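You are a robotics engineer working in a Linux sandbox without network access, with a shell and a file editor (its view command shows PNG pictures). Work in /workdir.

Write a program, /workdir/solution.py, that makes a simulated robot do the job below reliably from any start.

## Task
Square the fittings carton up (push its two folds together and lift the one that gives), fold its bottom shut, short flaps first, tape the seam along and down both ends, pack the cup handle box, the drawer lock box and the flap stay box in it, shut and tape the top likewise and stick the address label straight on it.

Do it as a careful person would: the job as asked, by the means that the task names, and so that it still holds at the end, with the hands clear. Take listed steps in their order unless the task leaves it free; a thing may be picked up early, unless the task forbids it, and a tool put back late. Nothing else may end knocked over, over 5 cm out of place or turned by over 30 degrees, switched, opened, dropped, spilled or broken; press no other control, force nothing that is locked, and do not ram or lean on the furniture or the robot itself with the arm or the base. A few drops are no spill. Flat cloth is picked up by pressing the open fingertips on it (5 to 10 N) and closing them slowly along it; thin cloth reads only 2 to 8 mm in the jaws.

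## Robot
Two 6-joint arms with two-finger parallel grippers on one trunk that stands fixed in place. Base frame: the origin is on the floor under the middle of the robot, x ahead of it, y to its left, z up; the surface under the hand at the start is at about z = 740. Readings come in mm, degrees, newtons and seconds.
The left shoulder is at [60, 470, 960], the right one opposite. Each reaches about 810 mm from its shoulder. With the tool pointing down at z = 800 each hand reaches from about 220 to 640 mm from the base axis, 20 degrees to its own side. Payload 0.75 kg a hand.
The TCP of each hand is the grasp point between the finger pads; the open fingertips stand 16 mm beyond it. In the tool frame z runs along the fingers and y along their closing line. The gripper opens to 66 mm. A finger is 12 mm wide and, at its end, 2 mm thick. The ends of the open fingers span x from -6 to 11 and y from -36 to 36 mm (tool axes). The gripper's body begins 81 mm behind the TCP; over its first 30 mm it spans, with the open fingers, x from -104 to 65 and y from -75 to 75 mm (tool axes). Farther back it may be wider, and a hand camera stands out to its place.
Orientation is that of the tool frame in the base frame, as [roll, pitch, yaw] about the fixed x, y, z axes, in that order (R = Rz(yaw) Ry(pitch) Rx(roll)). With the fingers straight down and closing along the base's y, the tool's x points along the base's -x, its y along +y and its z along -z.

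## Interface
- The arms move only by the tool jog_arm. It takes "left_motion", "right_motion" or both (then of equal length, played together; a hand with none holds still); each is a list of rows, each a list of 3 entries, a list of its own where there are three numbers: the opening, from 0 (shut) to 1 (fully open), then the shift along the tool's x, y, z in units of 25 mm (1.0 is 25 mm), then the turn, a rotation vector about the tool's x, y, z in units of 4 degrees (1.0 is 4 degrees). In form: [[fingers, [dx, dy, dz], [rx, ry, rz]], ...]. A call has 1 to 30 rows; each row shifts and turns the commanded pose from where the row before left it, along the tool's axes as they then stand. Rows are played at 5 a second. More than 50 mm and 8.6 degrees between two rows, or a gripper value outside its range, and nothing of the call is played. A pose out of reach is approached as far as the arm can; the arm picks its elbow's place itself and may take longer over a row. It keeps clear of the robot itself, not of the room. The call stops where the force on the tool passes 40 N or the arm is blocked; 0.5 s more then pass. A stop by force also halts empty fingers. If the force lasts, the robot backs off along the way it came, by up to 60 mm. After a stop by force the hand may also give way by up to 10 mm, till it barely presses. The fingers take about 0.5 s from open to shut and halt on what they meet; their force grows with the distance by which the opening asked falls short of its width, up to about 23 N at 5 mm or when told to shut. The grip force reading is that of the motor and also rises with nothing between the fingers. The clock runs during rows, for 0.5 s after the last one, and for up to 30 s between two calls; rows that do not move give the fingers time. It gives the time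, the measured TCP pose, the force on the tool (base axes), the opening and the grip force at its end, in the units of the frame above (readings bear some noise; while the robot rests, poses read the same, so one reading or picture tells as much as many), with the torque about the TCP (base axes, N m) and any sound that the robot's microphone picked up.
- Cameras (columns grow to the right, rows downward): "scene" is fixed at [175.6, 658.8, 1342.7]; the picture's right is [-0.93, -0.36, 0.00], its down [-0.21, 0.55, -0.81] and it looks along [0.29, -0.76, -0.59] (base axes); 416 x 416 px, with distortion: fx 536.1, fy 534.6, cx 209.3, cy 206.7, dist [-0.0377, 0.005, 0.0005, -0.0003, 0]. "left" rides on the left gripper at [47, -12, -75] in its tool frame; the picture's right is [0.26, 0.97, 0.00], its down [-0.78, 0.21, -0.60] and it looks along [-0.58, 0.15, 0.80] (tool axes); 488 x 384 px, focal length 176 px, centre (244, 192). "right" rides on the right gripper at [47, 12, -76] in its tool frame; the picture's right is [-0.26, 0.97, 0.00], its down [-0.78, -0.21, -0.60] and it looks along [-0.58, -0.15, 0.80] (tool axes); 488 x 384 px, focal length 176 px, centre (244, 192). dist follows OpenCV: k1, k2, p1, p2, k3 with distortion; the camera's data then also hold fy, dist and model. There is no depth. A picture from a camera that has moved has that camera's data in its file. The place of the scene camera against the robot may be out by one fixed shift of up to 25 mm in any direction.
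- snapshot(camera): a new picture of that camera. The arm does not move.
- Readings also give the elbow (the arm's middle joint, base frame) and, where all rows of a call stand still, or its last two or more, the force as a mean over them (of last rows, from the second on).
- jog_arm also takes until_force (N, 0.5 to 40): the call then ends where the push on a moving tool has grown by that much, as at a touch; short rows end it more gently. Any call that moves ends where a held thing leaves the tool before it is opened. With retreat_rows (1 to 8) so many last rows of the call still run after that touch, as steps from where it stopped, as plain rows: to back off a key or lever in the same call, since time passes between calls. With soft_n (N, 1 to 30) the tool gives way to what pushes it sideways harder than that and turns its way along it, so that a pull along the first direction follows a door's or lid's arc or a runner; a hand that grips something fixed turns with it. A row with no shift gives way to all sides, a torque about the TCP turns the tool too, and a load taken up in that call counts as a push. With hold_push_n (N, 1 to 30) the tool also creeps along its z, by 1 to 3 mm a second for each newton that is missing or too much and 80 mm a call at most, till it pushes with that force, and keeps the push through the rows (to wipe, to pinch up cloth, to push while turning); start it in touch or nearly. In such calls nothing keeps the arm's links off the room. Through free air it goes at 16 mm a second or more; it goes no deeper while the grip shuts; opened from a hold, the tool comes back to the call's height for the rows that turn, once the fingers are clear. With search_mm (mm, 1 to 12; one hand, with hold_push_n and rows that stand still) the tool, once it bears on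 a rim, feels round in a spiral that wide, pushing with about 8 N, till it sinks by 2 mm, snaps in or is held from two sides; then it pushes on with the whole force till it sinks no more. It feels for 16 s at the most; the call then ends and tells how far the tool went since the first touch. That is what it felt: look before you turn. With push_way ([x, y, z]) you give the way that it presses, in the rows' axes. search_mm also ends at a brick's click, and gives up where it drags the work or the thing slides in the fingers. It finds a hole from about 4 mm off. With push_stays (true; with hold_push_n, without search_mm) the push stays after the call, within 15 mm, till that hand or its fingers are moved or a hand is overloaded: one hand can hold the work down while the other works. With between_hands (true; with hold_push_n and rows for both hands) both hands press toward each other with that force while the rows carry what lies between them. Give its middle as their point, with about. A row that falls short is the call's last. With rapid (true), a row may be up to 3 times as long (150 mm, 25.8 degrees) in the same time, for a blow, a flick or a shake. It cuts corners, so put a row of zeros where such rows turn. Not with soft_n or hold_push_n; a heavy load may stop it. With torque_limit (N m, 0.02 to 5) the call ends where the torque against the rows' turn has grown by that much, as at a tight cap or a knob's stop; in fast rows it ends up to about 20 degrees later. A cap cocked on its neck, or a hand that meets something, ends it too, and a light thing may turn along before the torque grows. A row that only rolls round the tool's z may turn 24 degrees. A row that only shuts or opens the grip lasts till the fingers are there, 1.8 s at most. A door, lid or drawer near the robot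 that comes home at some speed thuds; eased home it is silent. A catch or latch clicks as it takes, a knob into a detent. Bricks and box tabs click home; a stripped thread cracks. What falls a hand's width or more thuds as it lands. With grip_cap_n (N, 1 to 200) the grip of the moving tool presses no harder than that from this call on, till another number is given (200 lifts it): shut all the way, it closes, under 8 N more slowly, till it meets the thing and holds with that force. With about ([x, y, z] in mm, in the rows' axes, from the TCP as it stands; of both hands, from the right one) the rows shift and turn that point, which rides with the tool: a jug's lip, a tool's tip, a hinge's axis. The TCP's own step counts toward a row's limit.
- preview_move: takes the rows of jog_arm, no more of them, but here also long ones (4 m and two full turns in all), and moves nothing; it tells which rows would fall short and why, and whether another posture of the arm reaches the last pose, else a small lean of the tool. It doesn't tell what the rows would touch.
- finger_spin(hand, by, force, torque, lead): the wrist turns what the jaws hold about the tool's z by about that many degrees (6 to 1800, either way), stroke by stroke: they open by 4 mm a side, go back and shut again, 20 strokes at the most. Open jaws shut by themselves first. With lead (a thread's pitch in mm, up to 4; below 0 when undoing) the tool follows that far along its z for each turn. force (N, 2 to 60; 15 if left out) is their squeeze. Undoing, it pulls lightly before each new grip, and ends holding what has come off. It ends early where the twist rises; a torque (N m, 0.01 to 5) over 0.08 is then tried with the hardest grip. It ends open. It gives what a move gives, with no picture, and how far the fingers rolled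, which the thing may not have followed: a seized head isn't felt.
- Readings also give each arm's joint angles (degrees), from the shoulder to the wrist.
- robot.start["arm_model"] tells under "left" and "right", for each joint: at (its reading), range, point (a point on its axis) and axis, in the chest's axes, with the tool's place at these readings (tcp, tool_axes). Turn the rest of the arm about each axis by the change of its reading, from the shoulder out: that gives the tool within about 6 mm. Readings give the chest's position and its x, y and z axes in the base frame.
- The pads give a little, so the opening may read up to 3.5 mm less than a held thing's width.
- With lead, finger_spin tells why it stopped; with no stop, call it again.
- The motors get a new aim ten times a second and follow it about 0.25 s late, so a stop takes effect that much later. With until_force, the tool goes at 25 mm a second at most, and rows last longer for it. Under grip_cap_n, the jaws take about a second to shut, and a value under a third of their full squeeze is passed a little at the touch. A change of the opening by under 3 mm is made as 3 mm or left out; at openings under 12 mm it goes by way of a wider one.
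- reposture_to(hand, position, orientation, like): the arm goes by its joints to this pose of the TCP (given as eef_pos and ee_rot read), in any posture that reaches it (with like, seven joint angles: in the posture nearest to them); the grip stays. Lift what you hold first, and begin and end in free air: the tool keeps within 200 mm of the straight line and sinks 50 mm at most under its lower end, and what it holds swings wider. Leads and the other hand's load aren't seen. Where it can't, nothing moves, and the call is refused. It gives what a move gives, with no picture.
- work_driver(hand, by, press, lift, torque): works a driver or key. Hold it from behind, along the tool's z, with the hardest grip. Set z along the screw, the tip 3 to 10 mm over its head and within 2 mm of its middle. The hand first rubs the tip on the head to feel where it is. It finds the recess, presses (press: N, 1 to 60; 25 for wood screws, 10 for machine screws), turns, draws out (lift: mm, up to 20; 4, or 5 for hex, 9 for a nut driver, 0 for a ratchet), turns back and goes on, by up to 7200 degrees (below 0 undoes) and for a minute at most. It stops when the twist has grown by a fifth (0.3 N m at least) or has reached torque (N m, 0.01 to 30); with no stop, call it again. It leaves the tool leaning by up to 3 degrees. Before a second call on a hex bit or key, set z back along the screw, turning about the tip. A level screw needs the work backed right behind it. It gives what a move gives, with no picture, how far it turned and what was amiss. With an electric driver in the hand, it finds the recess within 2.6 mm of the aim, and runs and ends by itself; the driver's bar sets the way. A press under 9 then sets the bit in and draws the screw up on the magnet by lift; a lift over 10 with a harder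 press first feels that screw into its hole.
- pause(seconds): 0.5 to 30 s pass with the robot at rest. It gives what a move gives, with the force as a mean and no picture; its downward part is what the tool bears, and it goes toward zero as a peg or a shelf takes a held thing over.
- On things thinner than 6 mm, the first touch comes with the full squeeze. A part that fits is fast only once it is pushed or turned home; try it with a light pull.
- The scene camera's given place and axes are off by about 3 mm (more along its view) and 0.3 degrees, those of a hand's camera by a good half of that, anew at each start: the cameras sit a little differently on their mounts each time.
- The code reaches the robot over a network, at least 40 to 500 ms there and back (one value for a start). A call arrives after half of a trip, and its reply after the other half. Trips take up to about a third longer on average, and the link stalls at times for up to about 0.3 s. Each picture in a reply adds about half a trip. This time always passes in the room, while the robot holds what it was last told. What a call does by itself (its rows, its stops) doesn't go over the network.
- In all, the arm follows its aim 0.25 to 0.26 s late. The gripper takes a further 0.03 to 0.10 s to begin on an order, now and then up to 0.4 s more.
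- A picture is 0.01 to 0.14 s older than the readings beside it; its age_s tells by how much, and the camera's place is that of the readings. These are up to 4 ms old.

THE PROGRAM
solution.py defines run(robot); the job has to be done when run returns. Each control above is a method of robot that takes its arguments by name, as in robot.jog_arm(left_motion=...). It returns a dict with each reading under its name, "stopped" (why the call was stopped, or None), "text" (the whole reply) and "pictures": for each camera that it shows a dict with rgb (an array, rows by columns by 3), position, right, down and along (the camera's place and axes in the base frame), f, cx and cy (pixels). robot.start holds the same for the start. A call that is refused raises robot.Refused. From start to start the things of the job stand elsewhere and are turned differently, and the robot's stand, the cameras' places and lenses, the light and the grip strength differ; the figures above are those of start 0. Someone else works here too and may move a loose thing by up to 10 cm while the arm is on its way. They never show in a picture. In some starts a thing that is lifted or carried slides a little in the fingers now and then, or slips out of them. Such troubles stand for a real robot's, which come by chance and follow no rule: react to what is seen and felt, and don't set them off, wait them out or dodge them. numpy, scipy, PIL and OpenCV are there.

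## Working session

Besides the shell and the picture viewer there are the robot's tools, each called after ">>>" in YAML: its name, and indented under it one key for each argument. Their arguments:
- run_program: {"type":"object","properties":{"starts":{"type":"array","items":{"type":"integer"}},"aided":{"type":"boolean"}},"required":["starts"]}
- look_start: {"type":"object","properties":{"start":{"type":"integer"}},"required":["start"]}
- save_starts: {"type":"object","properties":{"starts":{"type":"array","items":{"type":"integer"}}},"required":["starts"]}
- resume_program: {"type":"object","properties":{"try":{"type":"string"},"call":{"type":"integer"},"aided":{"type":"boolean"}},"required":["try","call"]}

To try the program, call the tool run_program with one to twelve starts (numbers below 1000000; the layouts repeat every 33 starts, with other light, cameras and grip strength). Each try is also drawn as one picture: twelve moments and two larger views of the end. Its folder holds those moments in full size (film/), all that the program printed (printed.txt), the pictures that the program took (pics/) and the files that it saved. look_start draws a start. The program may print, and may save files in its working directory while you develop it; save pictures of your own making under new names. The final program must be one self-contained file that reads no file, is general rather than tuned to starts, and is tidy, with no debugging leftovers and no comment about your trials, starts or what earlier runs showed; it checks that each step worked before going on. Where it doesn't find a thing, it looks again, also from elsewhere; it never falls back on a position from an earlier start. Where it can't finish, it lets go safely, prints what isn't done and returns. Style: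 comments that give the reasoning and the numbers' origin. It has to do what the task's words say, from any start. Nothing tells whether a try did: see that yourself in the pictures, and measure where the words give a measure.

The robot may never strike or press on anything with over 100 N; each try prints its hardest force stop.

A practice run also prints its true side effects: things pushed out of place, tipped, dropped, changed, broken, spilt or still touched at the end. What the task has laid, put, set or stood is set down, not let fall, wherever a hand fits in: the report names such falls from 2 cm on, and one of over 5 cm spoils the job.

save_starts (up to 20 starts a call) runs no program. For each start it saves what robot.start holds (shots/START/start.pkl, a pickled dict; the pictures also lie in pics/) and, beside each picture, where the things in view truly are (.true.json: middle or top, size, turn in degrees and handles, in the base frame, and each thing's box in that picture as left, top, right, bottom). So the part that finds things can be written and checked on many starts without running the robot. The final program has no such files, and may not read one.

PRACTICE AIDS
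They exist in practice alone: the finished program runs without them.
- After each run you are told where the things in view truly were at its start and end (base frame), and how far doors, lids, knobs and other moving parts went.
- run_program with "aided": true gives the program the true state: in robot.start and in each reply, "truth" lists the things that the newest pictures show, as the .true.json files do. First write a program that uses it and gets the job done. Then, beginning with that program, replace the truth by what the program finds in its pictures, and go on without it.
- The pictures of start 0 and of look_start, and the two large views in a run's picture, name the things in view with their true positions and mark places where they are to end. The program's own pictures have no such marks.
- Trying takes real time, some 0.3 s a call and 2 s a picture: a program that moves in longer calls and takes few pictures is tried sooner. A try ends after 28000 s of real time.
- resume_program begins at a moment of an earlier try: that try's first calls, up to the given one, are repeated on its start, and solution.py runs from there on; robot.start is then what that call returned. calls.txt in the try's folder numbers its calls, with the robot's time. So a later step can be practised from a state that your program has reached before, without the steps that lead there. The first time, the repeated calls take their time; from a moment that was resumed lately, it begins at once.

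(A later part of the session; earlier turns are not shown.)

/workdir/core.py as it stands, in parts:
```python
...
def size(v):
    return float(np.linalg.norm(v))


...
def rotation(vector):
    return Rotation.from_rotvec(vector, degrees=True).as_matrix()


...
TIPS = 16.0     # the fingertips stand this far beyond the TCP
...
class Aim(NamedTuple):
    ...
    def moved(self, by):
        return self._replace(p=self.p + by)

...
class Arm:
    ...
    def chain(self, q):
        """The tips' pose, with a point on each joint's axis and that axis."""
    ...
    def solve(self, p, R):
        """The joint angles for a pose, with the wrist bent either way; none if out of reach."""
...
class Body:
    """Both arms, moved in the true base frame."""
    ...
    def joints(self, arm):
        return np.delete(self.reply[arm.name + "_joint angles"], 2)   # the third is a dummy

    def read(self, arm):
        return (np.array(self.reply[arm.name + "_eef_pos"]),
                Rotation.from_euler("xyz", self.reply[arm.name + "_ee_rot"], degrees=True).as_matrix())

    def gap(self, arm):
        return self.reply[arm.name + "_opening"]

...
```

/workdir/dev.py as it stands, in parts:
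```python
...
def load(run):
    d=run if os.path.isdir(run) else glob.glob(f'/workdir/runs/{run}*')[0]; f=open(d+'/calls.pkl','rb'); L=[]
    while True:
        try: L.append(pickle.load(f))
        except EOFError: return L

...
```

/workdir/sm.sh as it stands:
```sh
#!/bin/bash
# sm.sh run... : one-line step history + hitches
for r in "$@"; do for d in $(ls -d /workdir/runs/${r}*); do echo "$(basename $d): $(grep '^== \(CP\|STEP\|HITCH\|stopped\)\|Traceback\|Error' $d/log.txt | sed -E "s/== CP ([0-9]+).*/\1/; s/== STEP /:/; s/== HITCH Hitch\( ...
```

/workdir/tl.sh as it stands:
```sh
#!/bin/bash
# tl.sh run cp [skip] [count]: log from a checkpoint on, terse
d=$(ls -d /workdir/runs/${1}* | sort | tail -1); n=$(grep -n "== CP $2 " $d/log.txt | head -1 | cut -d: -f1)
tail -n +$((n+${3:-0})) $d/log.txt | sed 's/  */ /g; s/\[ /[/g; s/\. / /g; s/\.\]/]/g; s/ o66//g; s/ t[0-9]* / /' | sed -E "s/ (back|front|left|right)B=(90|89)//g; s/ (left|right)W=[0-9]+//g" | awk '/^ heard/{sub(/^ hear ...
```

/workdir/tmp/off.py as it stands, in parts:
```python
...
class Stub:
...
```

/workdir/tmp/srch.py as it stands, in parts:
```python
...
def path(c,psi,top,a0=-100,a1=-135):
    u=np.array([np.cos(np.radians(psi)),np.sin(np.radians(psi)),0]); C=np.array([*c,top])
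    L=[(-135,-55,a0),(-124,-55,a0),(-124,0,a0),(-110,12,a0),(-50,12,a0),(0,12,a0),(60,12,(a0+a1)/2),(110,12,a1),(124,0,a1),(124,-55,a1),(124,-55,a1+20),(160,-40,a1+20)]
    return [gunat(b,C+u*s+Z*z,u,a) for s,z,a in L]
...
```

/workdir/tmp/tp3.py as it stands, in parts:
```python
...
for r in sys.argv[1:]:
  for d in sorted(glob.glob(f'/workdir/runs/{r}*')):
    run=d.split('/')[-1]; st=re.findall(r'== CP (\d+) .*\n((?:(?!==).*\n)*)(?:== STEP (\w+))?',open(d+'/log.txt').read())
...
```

```bash
cd /workdir && cat > tmp/tr.py <<'E'
import sys; sys.path.insert(0,'/workdir')
import dev, numpy as np
run,a,b=sys.argv[1],int(sys.argv[2]),int(sys.argv[3]); names=sys.argv[4:] or ['inside']
for n,name,k,r in dev.load(run):
    if a<=n<=b:
        T=[t for t in r.get('truth') or [] if any(x in t['name'] for x in names)]
        print(n,name,r.get('heard',''),[(t['name'][-14:],np.round(t.get('middle',t.get('top',0))).astype(int).tolist(),t.get('turn',t.get('yaw',''))) for t in T])
E
python3 tmp/tr.py 109_start180 216 226 inside "left wall" "right wall"; ls runs/109_start180/pics | sed -n 1,200p | tr '\n' ' ' | grep -o "2[12][0-9]_[a-z]*.png" | tr '\n' ' '
```

```text
216 jog_arm  [(' carton inside', [263, -215, 818], -90.0), ('rton left wall', 0, ''), ('ton right wall', 0, '')]
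217 snapshot  [(' carton inside', [263, -215, 818], -90.0), ('rton left wall', 0, ''), ('ton right wall', 0, '')]
218 snapshot  [(' carton inside', [263, -215, 818], -90.0), ('rton left wall', 0, ''), ('ton right wall', 0, '')]
219 jog_arm  [(' carton inside', [267, -224, 819], -91.0), ('ton right wall', 0, ''), ('rton left wall', 0, '')]
220 jog_arm  [(' carton inside', [278, -51, 913], -86.0), ('ton right wall', 0, ''), ('rton left wall', 0, '')]
221 jog_arm  [(' carton inside', [277, -48, 903], -84.0), ('ton right wall', 0, ''), ('rton left wall', 0, '')]
222 jog_arm  [(' carton inside', [259, -50, 882], -84.0), ('ton right wall', 0, ''), ('rton left wall', 0, '')]
223 jog_arm  [(' carton inside', [260, -50, 882], -84.0), ('ton right wall', 0, ''), ('rton left wall', 0, '')]
224 jog_arm  [(' carton inside', [260, -50, 882], -84.0), ('rton left wall', 0, ''), ('ton right wall', 0, '')]
225 snapshot  [(' carton inside', [260, -50, 882], -84.0), ('rton left wall', 0, ''), ('ton right wall', 0, '')]
226 snapshot  [(' carton inside', [260, -50, 882], -84.0), ('rton left wall', 0, ''), ('ton right wall', 0, '')]
212_left.png 213_right.png 216_left.png 217_right.png 
```

```bash
cd /workdir && cat > tmp/fr.py <<'E'
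import sys; sys.path.insert(0,'/workdir/tmp')
from off import *
def data(run):
    L=dev.load(run); b=Body(Stub(L[0][3])); out={a.name:[] for a in b.arms}
    qc={a:b.joints(a) for a in b.arms}; dr={a:np.zeros(6) for a in b.arms}
    def step(a,p,R):
        o=a.solve(p+R[:,2]*TIPS,R)
        if o:
            q=min(o,key=lambda q:size(q-qc[a])); dr[a]=np.clip(dr[a]+(q-qc[a])/0.4,-1,1); qc[a]=q
    for i,(n,name,k,r) in enumerate(L[1:],1):
        if 'left_eef_pos' not in r: continue
        b.reply=r; moved=[]
        for a in b.arms:
            if name=='jog_arm' and a.name+'_motion' in k:
                p,R=a.command
                for g,d,w in k[a.name+'_motion']:
                    p=p+R@(np.array(d)*25); R=R@rotation(np.array(w)*4); step(a,p,R)
                a.command=p,R; moved.append(a)
            if name=='reposture_to' and k['hand']==a.name:
                a.command=np.array(k['position']),Rotation.from_euler('xyz',k['orientation'],degrees=True).as_matrix()
                q=np.delete(k['like'],2); old=qc[a]; qc[a]=q; step(a,*a.command); dr[a]=np.clip((qc[a]-old)/0.4,-1,1)
        if r['stopped']:
            for a in b.arms: a.command=b.read(a); qc[a]=b.joints(a)
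            continue
        if i+1<len(L) and L[i+1][1]=='snapshot':
            for a in moved:
                if b.gap(a)<27 and a.name=='right' and b.gap(a)>15: continue
                q=b.joints(a); p,R,pts,ax=a.chain(q); el,wr=pts[2],pts[4]
                ms=((0.8,0.3*a.shoulder+0.7*el),(0.75,(el+wr)/2),(1.05,wr+R[:,2]*66))
                w2=9.81e-3*sum(m*(c-a.shoulder)@np.cross(ax[1],Z) for m,c in ms); w3=9.81e-3*sum(m*(c-el)@np.cross(ax[1],Z) for m,c in ms[1:])
                out[a.name].append(np.r_[n,q-qc[a],dr[a],w2,w3])
    return {k:np.array(v) for k,v in out.items()}
if __name__=='__main__':
    D={}
    for d in sorted(glob.glob('runs/109*')+glob.glob('runs/107*')):
        try: D[d[5:]]=data(d[5:])
        except Exception as e: print(d,e)
    pickle.dump(D,open('tmp/fr.pkl','wb'))
E
python3 tmp/fr.py; cat > tmp/fr2.py <<'E'
import pickle,numpy as np
D=pickle.load(open('tmp/fr.pkl','rb')); np.set_printoptions(precision=2,suppress=True,linewidth=200)
for run,d in D.items():
  for arm,A in d.items():
    lag,dr,w2,w3=A[:,1:7],A[:,7:13],A[:,13],A[:,14]; s=f'{run[:3]}{run[-3:]} {arm[0]} {len(A)} '
    mod=-dr*np.c_[0.08+0*w2,0.065*w2+.22,.45+0*w2,0*w2,.2+0*w2,.1+0*w2]; mod[:,1]+=.065*w2-.1
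    res=lag-mod; s+=f'rms{np.sqrt((res**2).mean(0))[[0,1,2,4]]} '
    for j,w in ((1,w2),(2,w3)):
        X=np.c_[np.ones(len(A)),w-w.mean(),-dr[:,j],-dr[:,j]*(w-w.mean())]; c=np.linalg.lstsq(X,lag[:,j],rcond=None)[0]; s+=f'| q{j+1} {c} r{np.std(lag[:,j]-X@c):.2f} '
    print(s)
print(w2.mean(),w2.std(),w3.mean(),w3.std())
E
python3 tmp/fr2.py
```

```text
107147 l 72 rms[0.18 0.47 0.55 0.32] | q2 [0.65 0.08 0.66 0.11] r0.39 | q3 [ 0.14 -0.1   0.61  0.21] r0.48 
107147 r 61 rms[0.2  0.5  0.43 0.24] | q2 [0.67 0.13 0.69 0.07] r0.36 | q3 [ 0.07  0.12  0.28 -0.03] r0.38 
107163 l 72 rms[0.18 0.63 0.58 0.3 ] | q2 [0.75 0.12 0.71 0.11] r0.53 | q3 [0.35 0.18 0.39 0.02] r0.46 
107163 r 55 rms[0.19 0.51 0.46 0.26] | q2 [0.64 0.16 0.62 0.07] r0.33 | q3 [ 0.29  0.17  0.41 -0.05] r0.34 
107170 l 52 rms[0.17 0.39 0.47 0.32] | q2 [0.32 0.1  0.62 0.13] r0.35 | q3 [ 0.01 -0.03  0.41 -0.04] r0.47 
107170 r 49 rms[0.34 0.43 0.55 0.33] | q2 [0.47 0.18 0.56 0.12] r0.33 | q3 [ 0.33  0.1   0.48 -0.01] r0.42 
107173 l 73 rms[0.18 0.31 0.36 0.25] | q2 [0.23 0.1  0.69 0.08] r0.25 | q3 [0.11 0.13 0.52 0.13] r0.30 
107173 r 51 rms[0.27 0.51 0.44 0.29] | q2 [0.57 0.1  0.5  0.04] r0.33 | q3 [ 0.25  0.21  0.39 -0.05] r0.33 
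107174 l 24 rms[0.16 0.63 0.38 0.28] | q2 [0.96 0.31 1.01 0.09] r0.37 | q3 [-0.01 -1.22  0.54  1.36] r0.34 
107174 r 15 rms[0.2  0.28 0.22 0.21] | q2 [0.34 0.08 0.4  0.18] r0.16 | q3 [0.03 0.08 0.45 0.12] r0.21 
107175 l 70 rms[0.24 0.52 0.69 0.5 ] | q2 [0.59 0.2  0.76 0.15] r0.46 | q3 [-0.16 -0.36  0.46  0.38] r0.66 
107175 r 59 rms[0.23 0.52 0.61 0.33] | q2 [0.66 0.12 0.61 0.07] r0.37 | q3 [0.34 0.05 0.49 0.12] r0.48 
109170 l 99 rms[0.23 0.69 0.6  0.42] | q2 [0.53 0.12 0.49 0.05] r0.59 | q3 [ 0.09  0.15  0.29 -0.11] r0.58 
109170 r 76 rms[0.26 0.5  0.5  0.33] | q2 [0.62 0.14 0.65 0.11] r0.38 | q3 [0.17 0.07 0.44 0.04] r0.46 
109174 l 76 rms[0.17 0.55 0.51 0.39] | q2 [0.84 0.19 0.79 0.13] r0.37 | q3 [0.11 0.01 0.37 0.  ] r0.50 
109174 r 58 rms[0.14 0.57 0.41 0.27] | q2 [0.71 0.18 0.6  0.06] r0.32 | q3 [ 0.18  0.1   0.24 -0.02] r0.33 
109175 l 64 rms[0.21 0.35 0.37 0.36] | q2 [0.31 0.12 0.71 0.01] r0.32 | q3 [ 0.03 -0.    0.5  -0.14] r0.36 
109175 r 66 rms[0.24 0.61 0.71 0.38] | q2 [0.84 0.21 0.8  0.06] r0.42 | q3 [0.03 0.13 0.39 0.18] r0.70 
109176 l 67 rms[0.19 0.36 0.64 0.48] | q2 [0.41 0.14 0.66 0.02] r0.30 | q3 [-0.26 -0.11  0.34  0.03] r0.56 
109176 r 48 rms[0.26 0.46 0.42 0.23] | q2 [0.56 0.11 0.55 0.08] r0.33 | q3 [0.28 0.03 0.39 0.14] r0.28 
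109177 l 64 rms[0.14 0.63 0.59 0.28] | q2 [0.93 0.1  0.73 0.1 ] r0.38 | q3 [ 0.34  0.28  0.38 -0.18] r0.49 
109177 r 51 rms[0.18 0.54 0.46 0.29] | q2 [0.7  0.18 0.6  0.08] r0.28 | q3 [0.31 0.16 0.36 0.01] r0.31 
109178 l 65 rms[0.17 0.52 0.57 0.32] | q2 [0.41 0.07 0.66 0.  ] r0.51 | q3 [0.2  0.16 0.43 0.24] r0.50 
109178 r 51 rms[0.25 0.5  0.44 0.23] | q2 [0.66 0.14 0.61 0.1 ] r0.33 | q3 [0.29 0.12 0.46 0.12] r0.27 
109179 l 69 rms[0.21 0.4  0.57 0.33] | q2 [ 0.39  0.13  0.66 -0.01] r0.34 | q3 [ 0.18 -0.06  0.46  0.22] r0.53 
109179 r 50 rms[0.24 0.54 0.6  0.33] | q2 [0.53 0.08 0.56 0.05] r0.46 | q3 [ 0.3   0.13  0.41 -0.08] r0.52 
109180 l 47 rms[0.21 0.62 0.6  0.47] | q2 [0.42 0.27 0.93 0.13] r0.53 | q3 [0.01 0.19 0.72 0.08] r0.51 
109180 r 32 rms[0.68 0.72 0.31 0.4 ] | q2 [0.06 0.31 0.91 0.19] r0.52 | q3 [-0.02  0.02  0.48 -0.01] r0.31 
109181 l 69 rms[0.23 0.43 0.56 0.45] | q2 [0.49 0.19 0.7  0.04] r0.34 | q3 [-0.19 -0.2   0.41  0.09] r0.52 
109181 r 53 rms[0.21 0.52 0.34 0.32] | q2 [0.58 0.12 0.49 0.09] r0.35 | q3 [ 0.05 -0.02  0.45  0.04] r0.34 
109182 l 64 rms[0.2  0.7  0.52 0.28] | q2 [0.83 0.08 0.6  0.1 ] r0.51 | q3 [ 0.38  0.14  0.44 -0.02] r0.36 
109182 r 52 rms[0.17 0.52 0.4  0.25] | q2 [0.7  0.12 0.65 0.08] r0.35 | q3 [ 0.22  0.19  0.4  -0.05] r0.30 
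6.169799237667486 1.8804024829183779 3.6663617253176755 0.9639896642733312
```

```bash
cd /workdir && W=140 ./tl.sh 109_start175 202 0 27 | sed 's/ o0//g'; grep "find_carton\|== STEP\|HITCH" runs/109_start175/log.txt | sed -n '16,34p' | sed 's/  */ /g' | cut -c1-150; grep -n "def find_carton" -A42 src/3_things.py
```

```text
== CP 202 t347
#203 l [326 -23 1096] e[-3 -1 -1] F[-2 4 -2] | r [471 -212 1096] e[2 -3 4] F[-5 -1 -2]
 find_carton [410.5 -108.3 137.8 91.8 88 4.4 39.3 0 0 ] agree 0.98 in[406 -105 911] -42 backB=40 backW=93 frontB=4 leftB=92 rightB=92
== STEP fold_long_flaps
#206 l [482 -29 1042] e[1 3 -1] F[-4 2 0] | r [339 -188 1042] e[1 -2 1] F[3 1 0]
#207 l [482 -29 978] e[2 2 -6] F[6 -5 0] | r [339 -188 978] e[-1 -2 2] F[0 0 1]
 still_there 1.0 agree 1.00 [0.2 0.1 0.2]
#210 l [465 -48 980] e[-4 -2 -1] F[2 -2 -1] | r [356 -168 980] e[0 -1 0] F[-2 -1 0]
#211 l [458 -56 979] e[-29 -19 2] F[1 -3 0] | r [363 -160 979] e[3 2 2] F[-2 -1 1]
#212 l [452 -62 977] e[-14 -9 3] F[2 -2 1] | r [369 -154 977] e[4 2 0] F[-2 -2 0]
#213 l [446 -69 973] e[-3 0 3] F[2 -1 1] | r [375 -148 973] e[3 1 -2] F[-4 -3 -2]
#214 l [440 -76 967] e[3 5 -4] F[-3 4 2] | r [381 -141 967] e[2 1 -4] F[-3 -3 0]
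#215 l [434 -82 959] e[12 10 -8] F[2 1 4] | r [387 -135 959] e[1 -1 -6] F[-4 -4 1]
#216 l [430 -87 948] e[18 16 -11] F[1 3 4] | r [391 -129 948] e[-1 -2 -9] F[-6 -4 2]
#217 l [426 -91 936] e[25 20 -11] F[0 3 6] | r [395 -126 936] e[-2 -2 -10] F[-6 -5 2]
#218 l [425 -92 924] e[29 20 1] F[4 6 14] | r [396 -125 924] e[0 -1 -1] F[-3 -7 13]
#219 l [463 -51 998] e[-3 -2 4] F[0 0 -2] | r [358 -166 998] e[0 2 0] F[3 1 0]
== CP 219 t370
#220 l [326 -24 1073] e[-4 1 2] F[1 -1 -2] | r [470 -212 1073] e[2 2 1] F[-5 -2 -2]
 find_carton [457.6 -82.8 135.9 83.3 88 90 90 0 0 ] agree 0.97 in[445 -72 911] -44 backB=50 backW=92 frontB=4 leftB=92 rightB=92
 tape_seen [0.4 0 0 ] agree 0.97 true [402.0, -645.0, 769.0] 16.0 0
#223 l [296 73 1022] e[-3 -1 3] F[1 -4 0] | r [569 -269 1022] e[5 -2 -2] F[-8 0 0]
 tape_seen [0.5 0 0 ] agree 0.97 true [402.0, -645.0, 769.0] 16.0 0
== STEP tape
#226 l [422 64 986] e[-3 0 3] F[-3 2 -1] o30 | r [494 -230 986] e[0 2 -2] F[5 1 0] o30
#227 l [422 64 856] e[1 -3 4] F[1 0 2] o30 | r [494 -230 856] e[0 2 -1] F[2 0 1] o30
 still_there 1.0 agree 0.92 [-4.3 5.2 -1.2]
== STEP fold_long_flaps
 find_carton [ 410.5 -108.3 137.8 91.8 88. 4.4 39.3 0. 0. ] agree 0.98 in[ 406 -105 911] -42 backB=40 backW=93 frontB=4 leftB=92 leftW=87 rightB=92 ri
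== STEP fold_long_flaps
 find_carton [457.6 -82.8 135.9 83.3 88. 90. 90. 0. 0. ] agree 0.97 in[445 -72 911] -44 backB=50 backW=92 frontB=4 leftB=92 leftW=88 rightB=92 rightW=
== STEP tape
 find_carton [ 434.8 -123.2 150.9 83.3 88. 90. 90. 0. 0. ] agree 0.93 in[ 419 -115 911] -30 backB=49 backW=93 frontB=4 leftB=92 leftW=87 rightB=92 rig
== STEP tape
 find_carton [ 423.2 -133.6 144.6 83.3 88. 90. 90. 0. 0. ] agree 0.95 in[ 408 -123 911] -36 backB=49 backW=93 frontB=4 leftB=92 leftW=87 rightB=92 rig
== STEP tape
== HITCH Hitch("the tape doesn't come off the roll")
 find_carton [ 377. -100.5 149.3 83.3 88. 90. 90. 0. 0. ] agree 0.94 in[363 -92 911] -32 backB=53 backT=1 backW=93 frontB=4 leftB=92 leftW=87 rightB=9
== STEP tape
== HITCH Hitch('the carton has been moved')
 find_carton [ 377. -103.8 147.2 83.3 88. 90. 90. 0. 0. ] agree 0.94 in[363 -92 911] -32 backB=53 backW=93 frontB=4 frontT=1 leftB=92 leftW=87 rightB=
== STEP tape
 find_carton [ 412.9 -138.5 140.7 83.3 88. 90. 90. 0. 0. ] agree 0.95 in[ 399 -128 911] -40 backB=53 backT=1 backW=93 frontB=4 leftB=92 leftW=87 right
== STEP tape
== HITCH Hitch("the tape doesn't come off the roll")
 find_carton [ 370.8 -103.2 143.2 83.3 88. 90. 90. 0. 0. ] agree 0.93 in[358 -95 911] -37 backB=53 backT=1 backW=93 frontB=4 leftB=92 leftW=87 rightB=
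235:def find_carton(views, *expected, behind=()):
236-    """The carton in one of the expected states, near its expected place or else anywhere."""
237-    match = Match(views, [view.evidence("card", behind=behind) for view in views], lambda carton: (Carton(*carton).parts(),))
238-
239-    def spread(carton):   # only long flaps that have been creased and aren't taped can stand at any angle
240-        loose = 8 * (10 < carton.long_left < 80)
241-        return 8, 8, 4, 0 if carton.lower_shut or carton.long_left > 80 else 4, 0, loose, loose, 0, 0
242-
243-    # From its ends, a lying tube that leans one way looks much like one that leans the other.
244-    expected += tuple(carton._replace(shear=60) for carton in expected if carton.lying and carton.shear > 70 and not carton.lower_shut)
245-    found = [match.refine(carton, spread(carton)) for carton in expected]
246-    if max(map(match.agreement, found)) < 0.9:
247-        found += [match.best([carton.put(xy, carton.yaw + by) for xy in match.spots(40, 200, 2) for by in range(-90, 90, 20)],
248-                             np.multiply(spread(carton), 2)) for carton in expected]
249-    carton = Carton(*max(found, key=match.score))
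250-    # Loose flaps don't stay as low as 65 degrees, and one that seems to stand edge on to both cameras isn't there.
251-    shut = carton._replace(long_left=90, long_right=90)
252-    if max(carton.long_left, carton.long_right) > 65 and match.score(shut) > match.score(carton) - 500:
253-        carton = Carton(*match.refine(shut, spread(shut)))
254-    demand(match.agreement(carton) > 0.8, "the carton isn't to be seen as it should be")
255-    return carton
256-
257-
258-def find_flat_carton(views):
259-    """The flat carton, its yaw towards the fold that has the short wall on top. The outline is the same
260-    either way round; the slots between the flaps, 150 from that fold, tell which."""
261-    carton = find_carton(views, Carton(400, -250, 90, shear=3, lying=1))
262-
263-    def slots(side):
264-        grid = np.array([[point(carton, 751) + carton.u * side * along + carton.n * across for along in range(25, 46)]
265-                         for across in (*range(-120, -60, 4), *range(60, 120, 4))])
266-        lights = [view.sample(view.light, grid) for view in views]
267-        return np.mean([1 - row.min() / np.median(row) for light in lights for row in light if row.min() > 0])
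268-
269-    return carton if slots(1) > slots(-1) else carton._replace(yaw=carton.yaw + 180)
270-
271-
272-def tape_seen(views, carton):
273-    """The taped shares of the seam and of the upper 30 mm of both end walls. Tape is redder than
274-    the card beside it, by 6 to 20 percent, or else it shines."""
275-    def share(line, views):
276-        grid = line + np.array([-8, 8, -45, 45])[:, None, None] * carton.n
277-        looks = [(view.sample((rgb[..., 0] + 4) / (rgb[..., 1] + 4), grid), view.sample(view.light, grid))
```

```bash
cd /workdir && ./sm.sh 109_start170 | cut -c1-900; cp=$(grep -B6 "STEP label" runs/109_start170/log.txt | grep -o "== CP [0-9]*" | head -1 | cut -d' ' -f3); W=140 ./tl.sh 109_start170 $cp 0 34 | sed 's/ o0//g'; grep -m1 find_feeder runs/109_start170/log.txt
```

```text
109_start170: 134:square 150:square 164:square 177:square 201:square 217:square 230:square 258:roll  !!"row 2 (row 2: the arm would meet the robot's body; short by 7.0 mm and 0.0 degrees)"  285:roll 302:roll 319:short  !!'the carton has been moved'  336:short 348:short 361:long 373:long 390:tape 447:tape 506:roll 519:roll 534:roll 546:roll 558:pack 573:pack 600:pack 606:pack 636:pack 642:pack 671:pack 677:short 687:long 699:long 716:tape 787:label  !!"the label isn't on the carton"  840:label  !!"the label feeder isn't to be seen"  854:label  !!"the label feeder isn't to be seen"  868:label  !!"the label feeder isn't to be seen"  882:label  !!"the label feeder isn't to be seen"  896:label  !!"the label feeder isn't to be seen"  910:label  !!"the label feeder isn't to be seen"  == stopped 
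== CP 787 t1431
#788 r [479 -623 1040] e[0 0 2] F[0 0 -2]
#790 l [266 -44 948] e[-1 1 0] F[0 2 0] | r [436 -213 948] e[-1 -1 -6] F[1 1 1]
 find_carton [352.4 -129.8 141.9 90 88 90 90 0 1 ] agree 0.98 in[359 -126 748] -38 backT=90 backW=91 frontT=90 leftT=90 rightT=90
 tape_seen [1 1 1] agree 0.98 true [426.0, -632.0, 769.0] 17.0 0
 tape_seen [1 1 1] agree 0.98 true [426.0, -632.0, 769.0] 17.0 0
== STEP label
#793 l [266 -44 1010] e[-2 -1 0] F[1 1 -2]
#794 r [436 -213 1010] e[0 -3 -7] F[0 0 -1]
#795 l [310 330 1000] e[-1 0 -1] F[2 0 0] | r [310 -450 1000] e[-3 2 -3] F[3 1 0]
#796 l [412 19 965] e[-4 0 1] F[-3 5 -2]
 find_feeder [482.7 21.2 -44.4 118 120 75 ] agree 0.54 true [476.0, 19.0, 777.0] -95.0 0
 label_on_feeder 1.0 agree 0.54 true [468.0, 47.0, 815.0] -134.0 1
#798 l [412 19 1010] e[-3 -2 1] F[-4 5 -2]
#800 l [381 121 885] e[-4 3 -5] F[1 0 2] o25
#801 l [406 97 825] e[-1 0 -7] F[-1 2 2] o25
#802 l [433 69 814] e[-3 4 -5] F[-7 6 2] o26
#803 l [433 69 814] e[-1 3 0] F[-11 11 7] o2
 STOP stopped in row 7 (left hand): the held thing left the tool; the commanded pose is now the measured one
#805 l [413 90 820] e[0 1 4] F[0 0 -2]
#806 l [373 128 945] e[-1 3 7] F[0 0 -3]
#807 l [373 128 950] e[-1 4 6] F[0 0 -2]
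#809 l [378 -108 983] e[-1 0 -9] F[2 -5 1] | r [473 -182 936] e[-1 -3 0] F[-4 -1 0]
#810 l [378 -108 963] e[-1 1 -11] F[1 -1 1] | r [457 -170 906] e[0 -3 -2] F[1 0 2]
 still_there 1.0 agree 0.99 [-0.6 0.2 0.1]
#813 l [340 -78 859] e[2 1 -1] F[0 0 1]
#814 r [406 -130 874] e[-2 1 -1] F[3 1 -1]
#815 r [406 -130 858] e[-1 1 0] F[2 0 1]
#816 r [406 -130 858] e[-3 -1 -3] F[-3 -1 1]
#817 r [406 -130 856] e[-3 -2 -3] F[-3 -2 1]
#818 r [406 -130 854] e[-3 -1 -2] F[-2 0 2]
#819 r [406 -130 853] e[-3 -1 -1] F[0 0 1]
#820 r [406 -130 852] e[-2 -1 -1] F[0 0 2]
#821 r [406 -130 850] e[-2 -1 -1] F[-1 -1 0]
   find_feeder [471.1  13.5  -5.4 118.  120.   75. ] agree 0.83 true [476.0, 20.0, 777.0] -95.0 0
```

```bash
cd /workdir && cat > tmp/mv.py <<'E'
import sys; sys.path.insert(0,'/workdir')
import dev, numpy as np, glob
# mv.py name run... : when did a thing move
for d in sorted(sum((glob.glob(f'/workdir/runs/{r}*') for r in sys.argv[2:]),[])):
    last=None; s=''
    for n,name,k,r in dev.load(d.split('/')[-1]):
        for t in r.get('truth') or []:
            if t['name']==sys.argv[1]:
                v=np.r_[t['middle'],t.get('turn',t.get('yaw',0))]
                if last is not None and np.abs(v-last[1]).max()>1.5: s+=f' {last[0]}-{n}:{v.round().astype(int).tolist()}'.replace(', ',',')
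                if last is None or np.abs(v-last[1]).max()>1.5: last=[n,v]
                last[0]=n
    print(d.split('/')[-1],s[:330])
E
python3 tmp/mv.py "address label" 109 107; python3 tmp/mv.py "label feeder" 109 107 | grep :
```

```text
Traceback (most recent call last):
  File "/workdir/tmp/mv.py", line 9, in <module>
    v=np.r_[t['middle'],t.get('turn',t.get('yaw',0))]
            ~^^^^^^^^^^
KeyError: 'middle'
Traceback (most recent call last):
  File "/workdir/tmp/mv.py", line 9, in <module>
    v=np.r_[t['middle'],t.get('turn',t.get('yaw',0))]
            ~^^^^^^^^^^
KeyError: 'middle'
```

```bash
cd /workdir && python3 - <<'E'
import dev
L=dev.load('109_start170')
print([t for t in L[0][3]['truth'] if 'label' in t['name']][:1])
E
grep -n "true" dev.py | head -5
```

```text
[{'name': 'address label', 'centre': [450.0, 22.0, 815.0], 'size': [76.0, 114.0, 0.0], 'yaw': -95.0, 'tilt': 0, 'foot_top_z': [814.0, 816.0]}]
60:    t=TAP and TAP.truth.get(n); return f"true {t['handles'][0] if 'handles' in t else t['centre']} {t['yaw']} {t.get('tilt')}" if t else ''
```

```bash
cd /workdir && sed -i "s/t\['middle'\],t.get('turn',t.get('yaw',0))/t['centre'],t['yaw']/" tmp/mv.py && sed -i "s/t.get('middle',t.get('top',0))/t.get('centre',t.get('middle',0))/" tmp/tr.py && python3 tmp/mv.py "address label" 109 107; python3 tmp/mv.py "label feeder" 109 107 | grep :
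```

```text
107_start147  639-640:[451,97,825,-96] 640-641:[419,102,822,-97] 641-642:[355,115,916,-97] 642-643:[398,-111,944,-127] 643-644:[397,-112,924,-127] 646-647:[377,-90,859,-127] 654-655:[372,-86,845,-127]
107_start163  588-589:[488,48,821,-64] 589-590:[459,27,823,-65] 590-591:[398,2,914,-65] 591-592:[357,-193,944,-153] 592-593:[357,-194,921,-153] 595-596:[348,-168,861,-152] 601-602:[348,-168,859,-152] 605-606:[345,-161,846,-152]
107_start170 
107_start173  594-595:[550,184,821,-91] 595-596:[520,187,819,-91] 596-597:[453,189,916,-91] 597-598:[404,-112,943,-128] 598-599:[402,-113,924,-128] 601-602:[378,-100,859,-128] 614-615:[373,-95,845,-128]
107_start174 
107_start175 
109_start170  189-190:[450,21,819,-95] 190-191:[450,20,821,-95] 193-194:[450,21,815,-95] 570-571:[468,47,815,-134] 802-803:[473,43,815,-135] 803-804:[459,62,815,-132]
109_start174  708-709:[569,120,818,-75] 709-710:[538,112,820,-76] 710-711:[477,97,914,-76] 711-712:[393,-126,942,-129] 712-713:[392,-125,921,-129] 715-716:[377,-107,859,-129] 725-726:[372,-103,845,-129]
109_start175 
109_start176  533-534:[543,199,817,-86] 534-535:[514,198,819,-86] 535-536:[446,193,917,-86] 536-537:[397,-121,940,-129] 537-538:[396,-122,920,-129] 540-541:[377,-102,859,-129] 549-550:[372,-98,845,-129]
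109_start177  518-519:[640,90,821,-114] 519-520:[611,106,820,-114] 520-521:[551,132,916,-114] 521-522:[401,-118,945,-129] 522-523:[401,-119,926,-129] 525-526:[387,-102,859,-128] 535-536:[381,-97,845,-129] 537-538:[383,-96,845,-129]
109_start178  516-517:[606,190,821,-90] 517-518:[575,192,820,-90] 518-519:[508,193,918,-90] 519-520:[399,-116,942,-127] 520-521:[397,-117,920,-128] 523-524:[381,-98,859,-127] 533-534:[376,-94,847,-127] 536-537:[376,-94,845,-127]
109_start179  559-560:[623,61,821,-97] 560-561:[592,65,822,-98] 561-562:[529,73,915,-97] 562-563:[406,-124,945,-130] 563-564:[405,-124,926,-130] 566-567:[375,-107,859,-131] 578-579:[371,-102,847,-131] 581-582:[371,-102,845,-131]
109_start180  221-222:[447,97,818,-98] 236-237:[448,97,823,-98]
109_start181  578-579:[600,85,821,-76] 579-580:[571,77,820,-76] 580-581:[508,61,919,-76] 581-582:[404,-115,947,-130] 582-583:[403,-115,926,-130] 585-586:[382,-99,859,-130] 597-598:[377,-95,846,-130]
109_start182  134-135:[463,76,815,-79] 523-524:[466,76,825,-78] 524-525:[410,66,849,-78] 525-526:[376,62,916,-78] 526-527:[407,-125,942,-129] 527-528:[407,-125,922,-129] 530-531:[388,-109,859,-129] 538-539:[384,-105,845,-129]
109_start170  802-803:[481,15,777,-96] 803-804:[477,19,777,-95]
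109_start182  121-137:[489,81,777,-79]
```

```bash
cd /workdir && W=140 ./tl.sh 109_start170 558 0 22 | sed 's/ o0//g';  W=140 ./tl.sh 109_start170 177 0 22 | sed 's/ o0//g' | grep "#1[89]\|find"; grep "^#13[2-6] " runs/109_start182/log.txt | sed 's/  */ /g'; grep -m1 find_feeder runs/109_start182/log.txt
```

```text
== CP 558 t1021
#559 l [315 -20 1023] e[2 7 -4] F[-2 3 0] | r [315 -260 1023] e[-3 0 -3] F[0 0 -2]
 find_carton [313.6 -136.8 90.4 90 0 0 0 0 1 ] agree 0.98 in[323 -136 748] -89 backT=1 backW=90 frontT=1
== STEP pack
#562 l [310 330 1000] e[-5 6 -3] F[2 -1 0]
#563 r [315 -260 1040] e[-2 -1 -4] F[0 0 -2]
#566 r [237 -137 964] e[-2 -3 -6] F[-1 0 0] o40
#567 r [237 -137 934] e[-3 -4 -4] F[1 1 1] o40
 still_there 1.0 agree 0.99 [3 -4.7 -0.6]
#569 r [237 -137 888] e[-1 0 -2] F[0 1 1] o40
#570 r [237 -137 888] e[-1 -1 -3] F[1 1 5] o3
#571 r [212 -20 889] e[2 0 -4] F[-1 -5 0] o3
#572 r [212 -20 888] e[2 1 -3] F[-1 -3 0] o33
#573 r [212 -20 958] e[1 0 -4] F[1 1 -1] o33
== CP 573 t1046
#574 l [289 100 1023] e[1 6 -3] F[-2 2 -1] | r [289 -140 1023] e[1 0 -3] F[2 3 1]
 find_carton [287.7 -21.4 90.5 90 0 0 0 0 1 ] agree 0.99 in[295 -19 748] -89 backW=90 frontT=1
== STEP pack
#577 r [310 -450 1000] e[0 2 -1] F[0 0 -2]
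#578 l [295 -21 944] e[4 7 -1] F[-2 6 -1]
 find_carton [287.7 -23.5 89.8 90 0 0 0 0 1 ] agree 1.00 in[295 -19 748] -89 backW=90 frontT=1
 find_box [338.3 221.2 79.4 90 45 35 ] agree 0.59 red true [348.0, 233.0, 757.0] -89.0 0
 find_carton [300.9 -250.1 87.5 1.9 0 0 0 1 0 ] agree 1.00 in[268 -168 818] -92 backW=178
#181 l [310 -49 868] e[6 -2 3] F[2 -2 -2] | r [292 -450 868] e[-2 -6 0] F[-1 0 0]
#182 l [310 -49 772] e[5 1 4] F[-1 2 2] | r [292 -450 772] e[-2 -3 -2] F[0 1 1]
#185 l [310 -49 756] e[2 -3 8] F[-12 13 16] | r [292 -450 756] e[1 0 1] F[-1 0 2]
#186 l [310 -49 756] e[2 -3 8] F[-11 13 15] | r [292 -450 755] e[1 0 2] F[-2 0 1]
#187 l [310 -49 756] e[2 -3 8] F[-11 12 16] | r [292 -450 754] e[1 0 1] F[-2 1 2]
#188 l [310 -49 756] e[2 -3 8] F[-9 12 15] | r [292 -450 752] e[1 0 1] F[-1 0 1]
#189 l [310 -49 756] e[2 -3 8] F[-9 12 14] | r [292 -450 750] e[2 0 2] F[-2 0 2]
#190 l [310 -49 756] e[2 -4 8] F[-10 11 14] | r [292 -450 749] e[1 0 2] F[-1 -1 2]
#191 l [310 -49 756] e[2 -4 8] F[-10 11 14] | r [292 -450 748] e[1 0 2] F[-1 0 1]
#192 l [310 -49 756] e[2 -4 8] F[-10 12 14] | r [292 -450 746] e[1 0 2] F[-2 1 2]
#193 l [310 -49 756] e[2 -4 8] F[-8 10 13] | r [292 -450 744] e[1 0 1] F[-3 -1 5]
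#194 l [310 -49 774] e[0 -3 -1] F[2 -2 -2] | r [292 -450 755] e[4 -2 1] F[1 0 -3]
#195 l [310 -49 767] e[1 0 -2] F[-1 2 1] | r [292 -450 748] e[2 0 1] F[0 0 2]
#196 l [309 -73 766] e[0 -2 0] F[-3 4 2] | r [293 -426 747] e[-3 1 -1] F[2 -1 -1]
#198 l [309 -73 766] e[0 -3 0] F[-3 3 3] | r [300 -267 894] e[1 -5 -2] F[-2 -1 0]
#199 l [308 -96 848] e[4 0 1] F[0 3 3] | r [302 -226 876] e[-4 -5 -3] F[-2 -1 1]
#134 t211 l [ 321 -119 842] e[9 4 1] F[-3 22 1] o66 | r [ 329 -343 842] e[-2 -3 0] F[ 1 -18 -3] o66
#135 t217 l [340 72 878] e[-1 0 1] F[ 0 14 1] o66 | r [ 340 -152 878] e[ 4 -8 -1] F[ -1 -18 2] o66
#136 t218 l [340 72 866] e[-1 2 5] F[-3 19 7] o66 | r [ 340 -152 866] e[ 8 -6 7] F[ -1 -23 10] o66
   find_feeder [491.9  84.4  12.6 118.  120.   75. ] agree 0.84 true [490.0, 79.0, 777.0] -77.0 0
```

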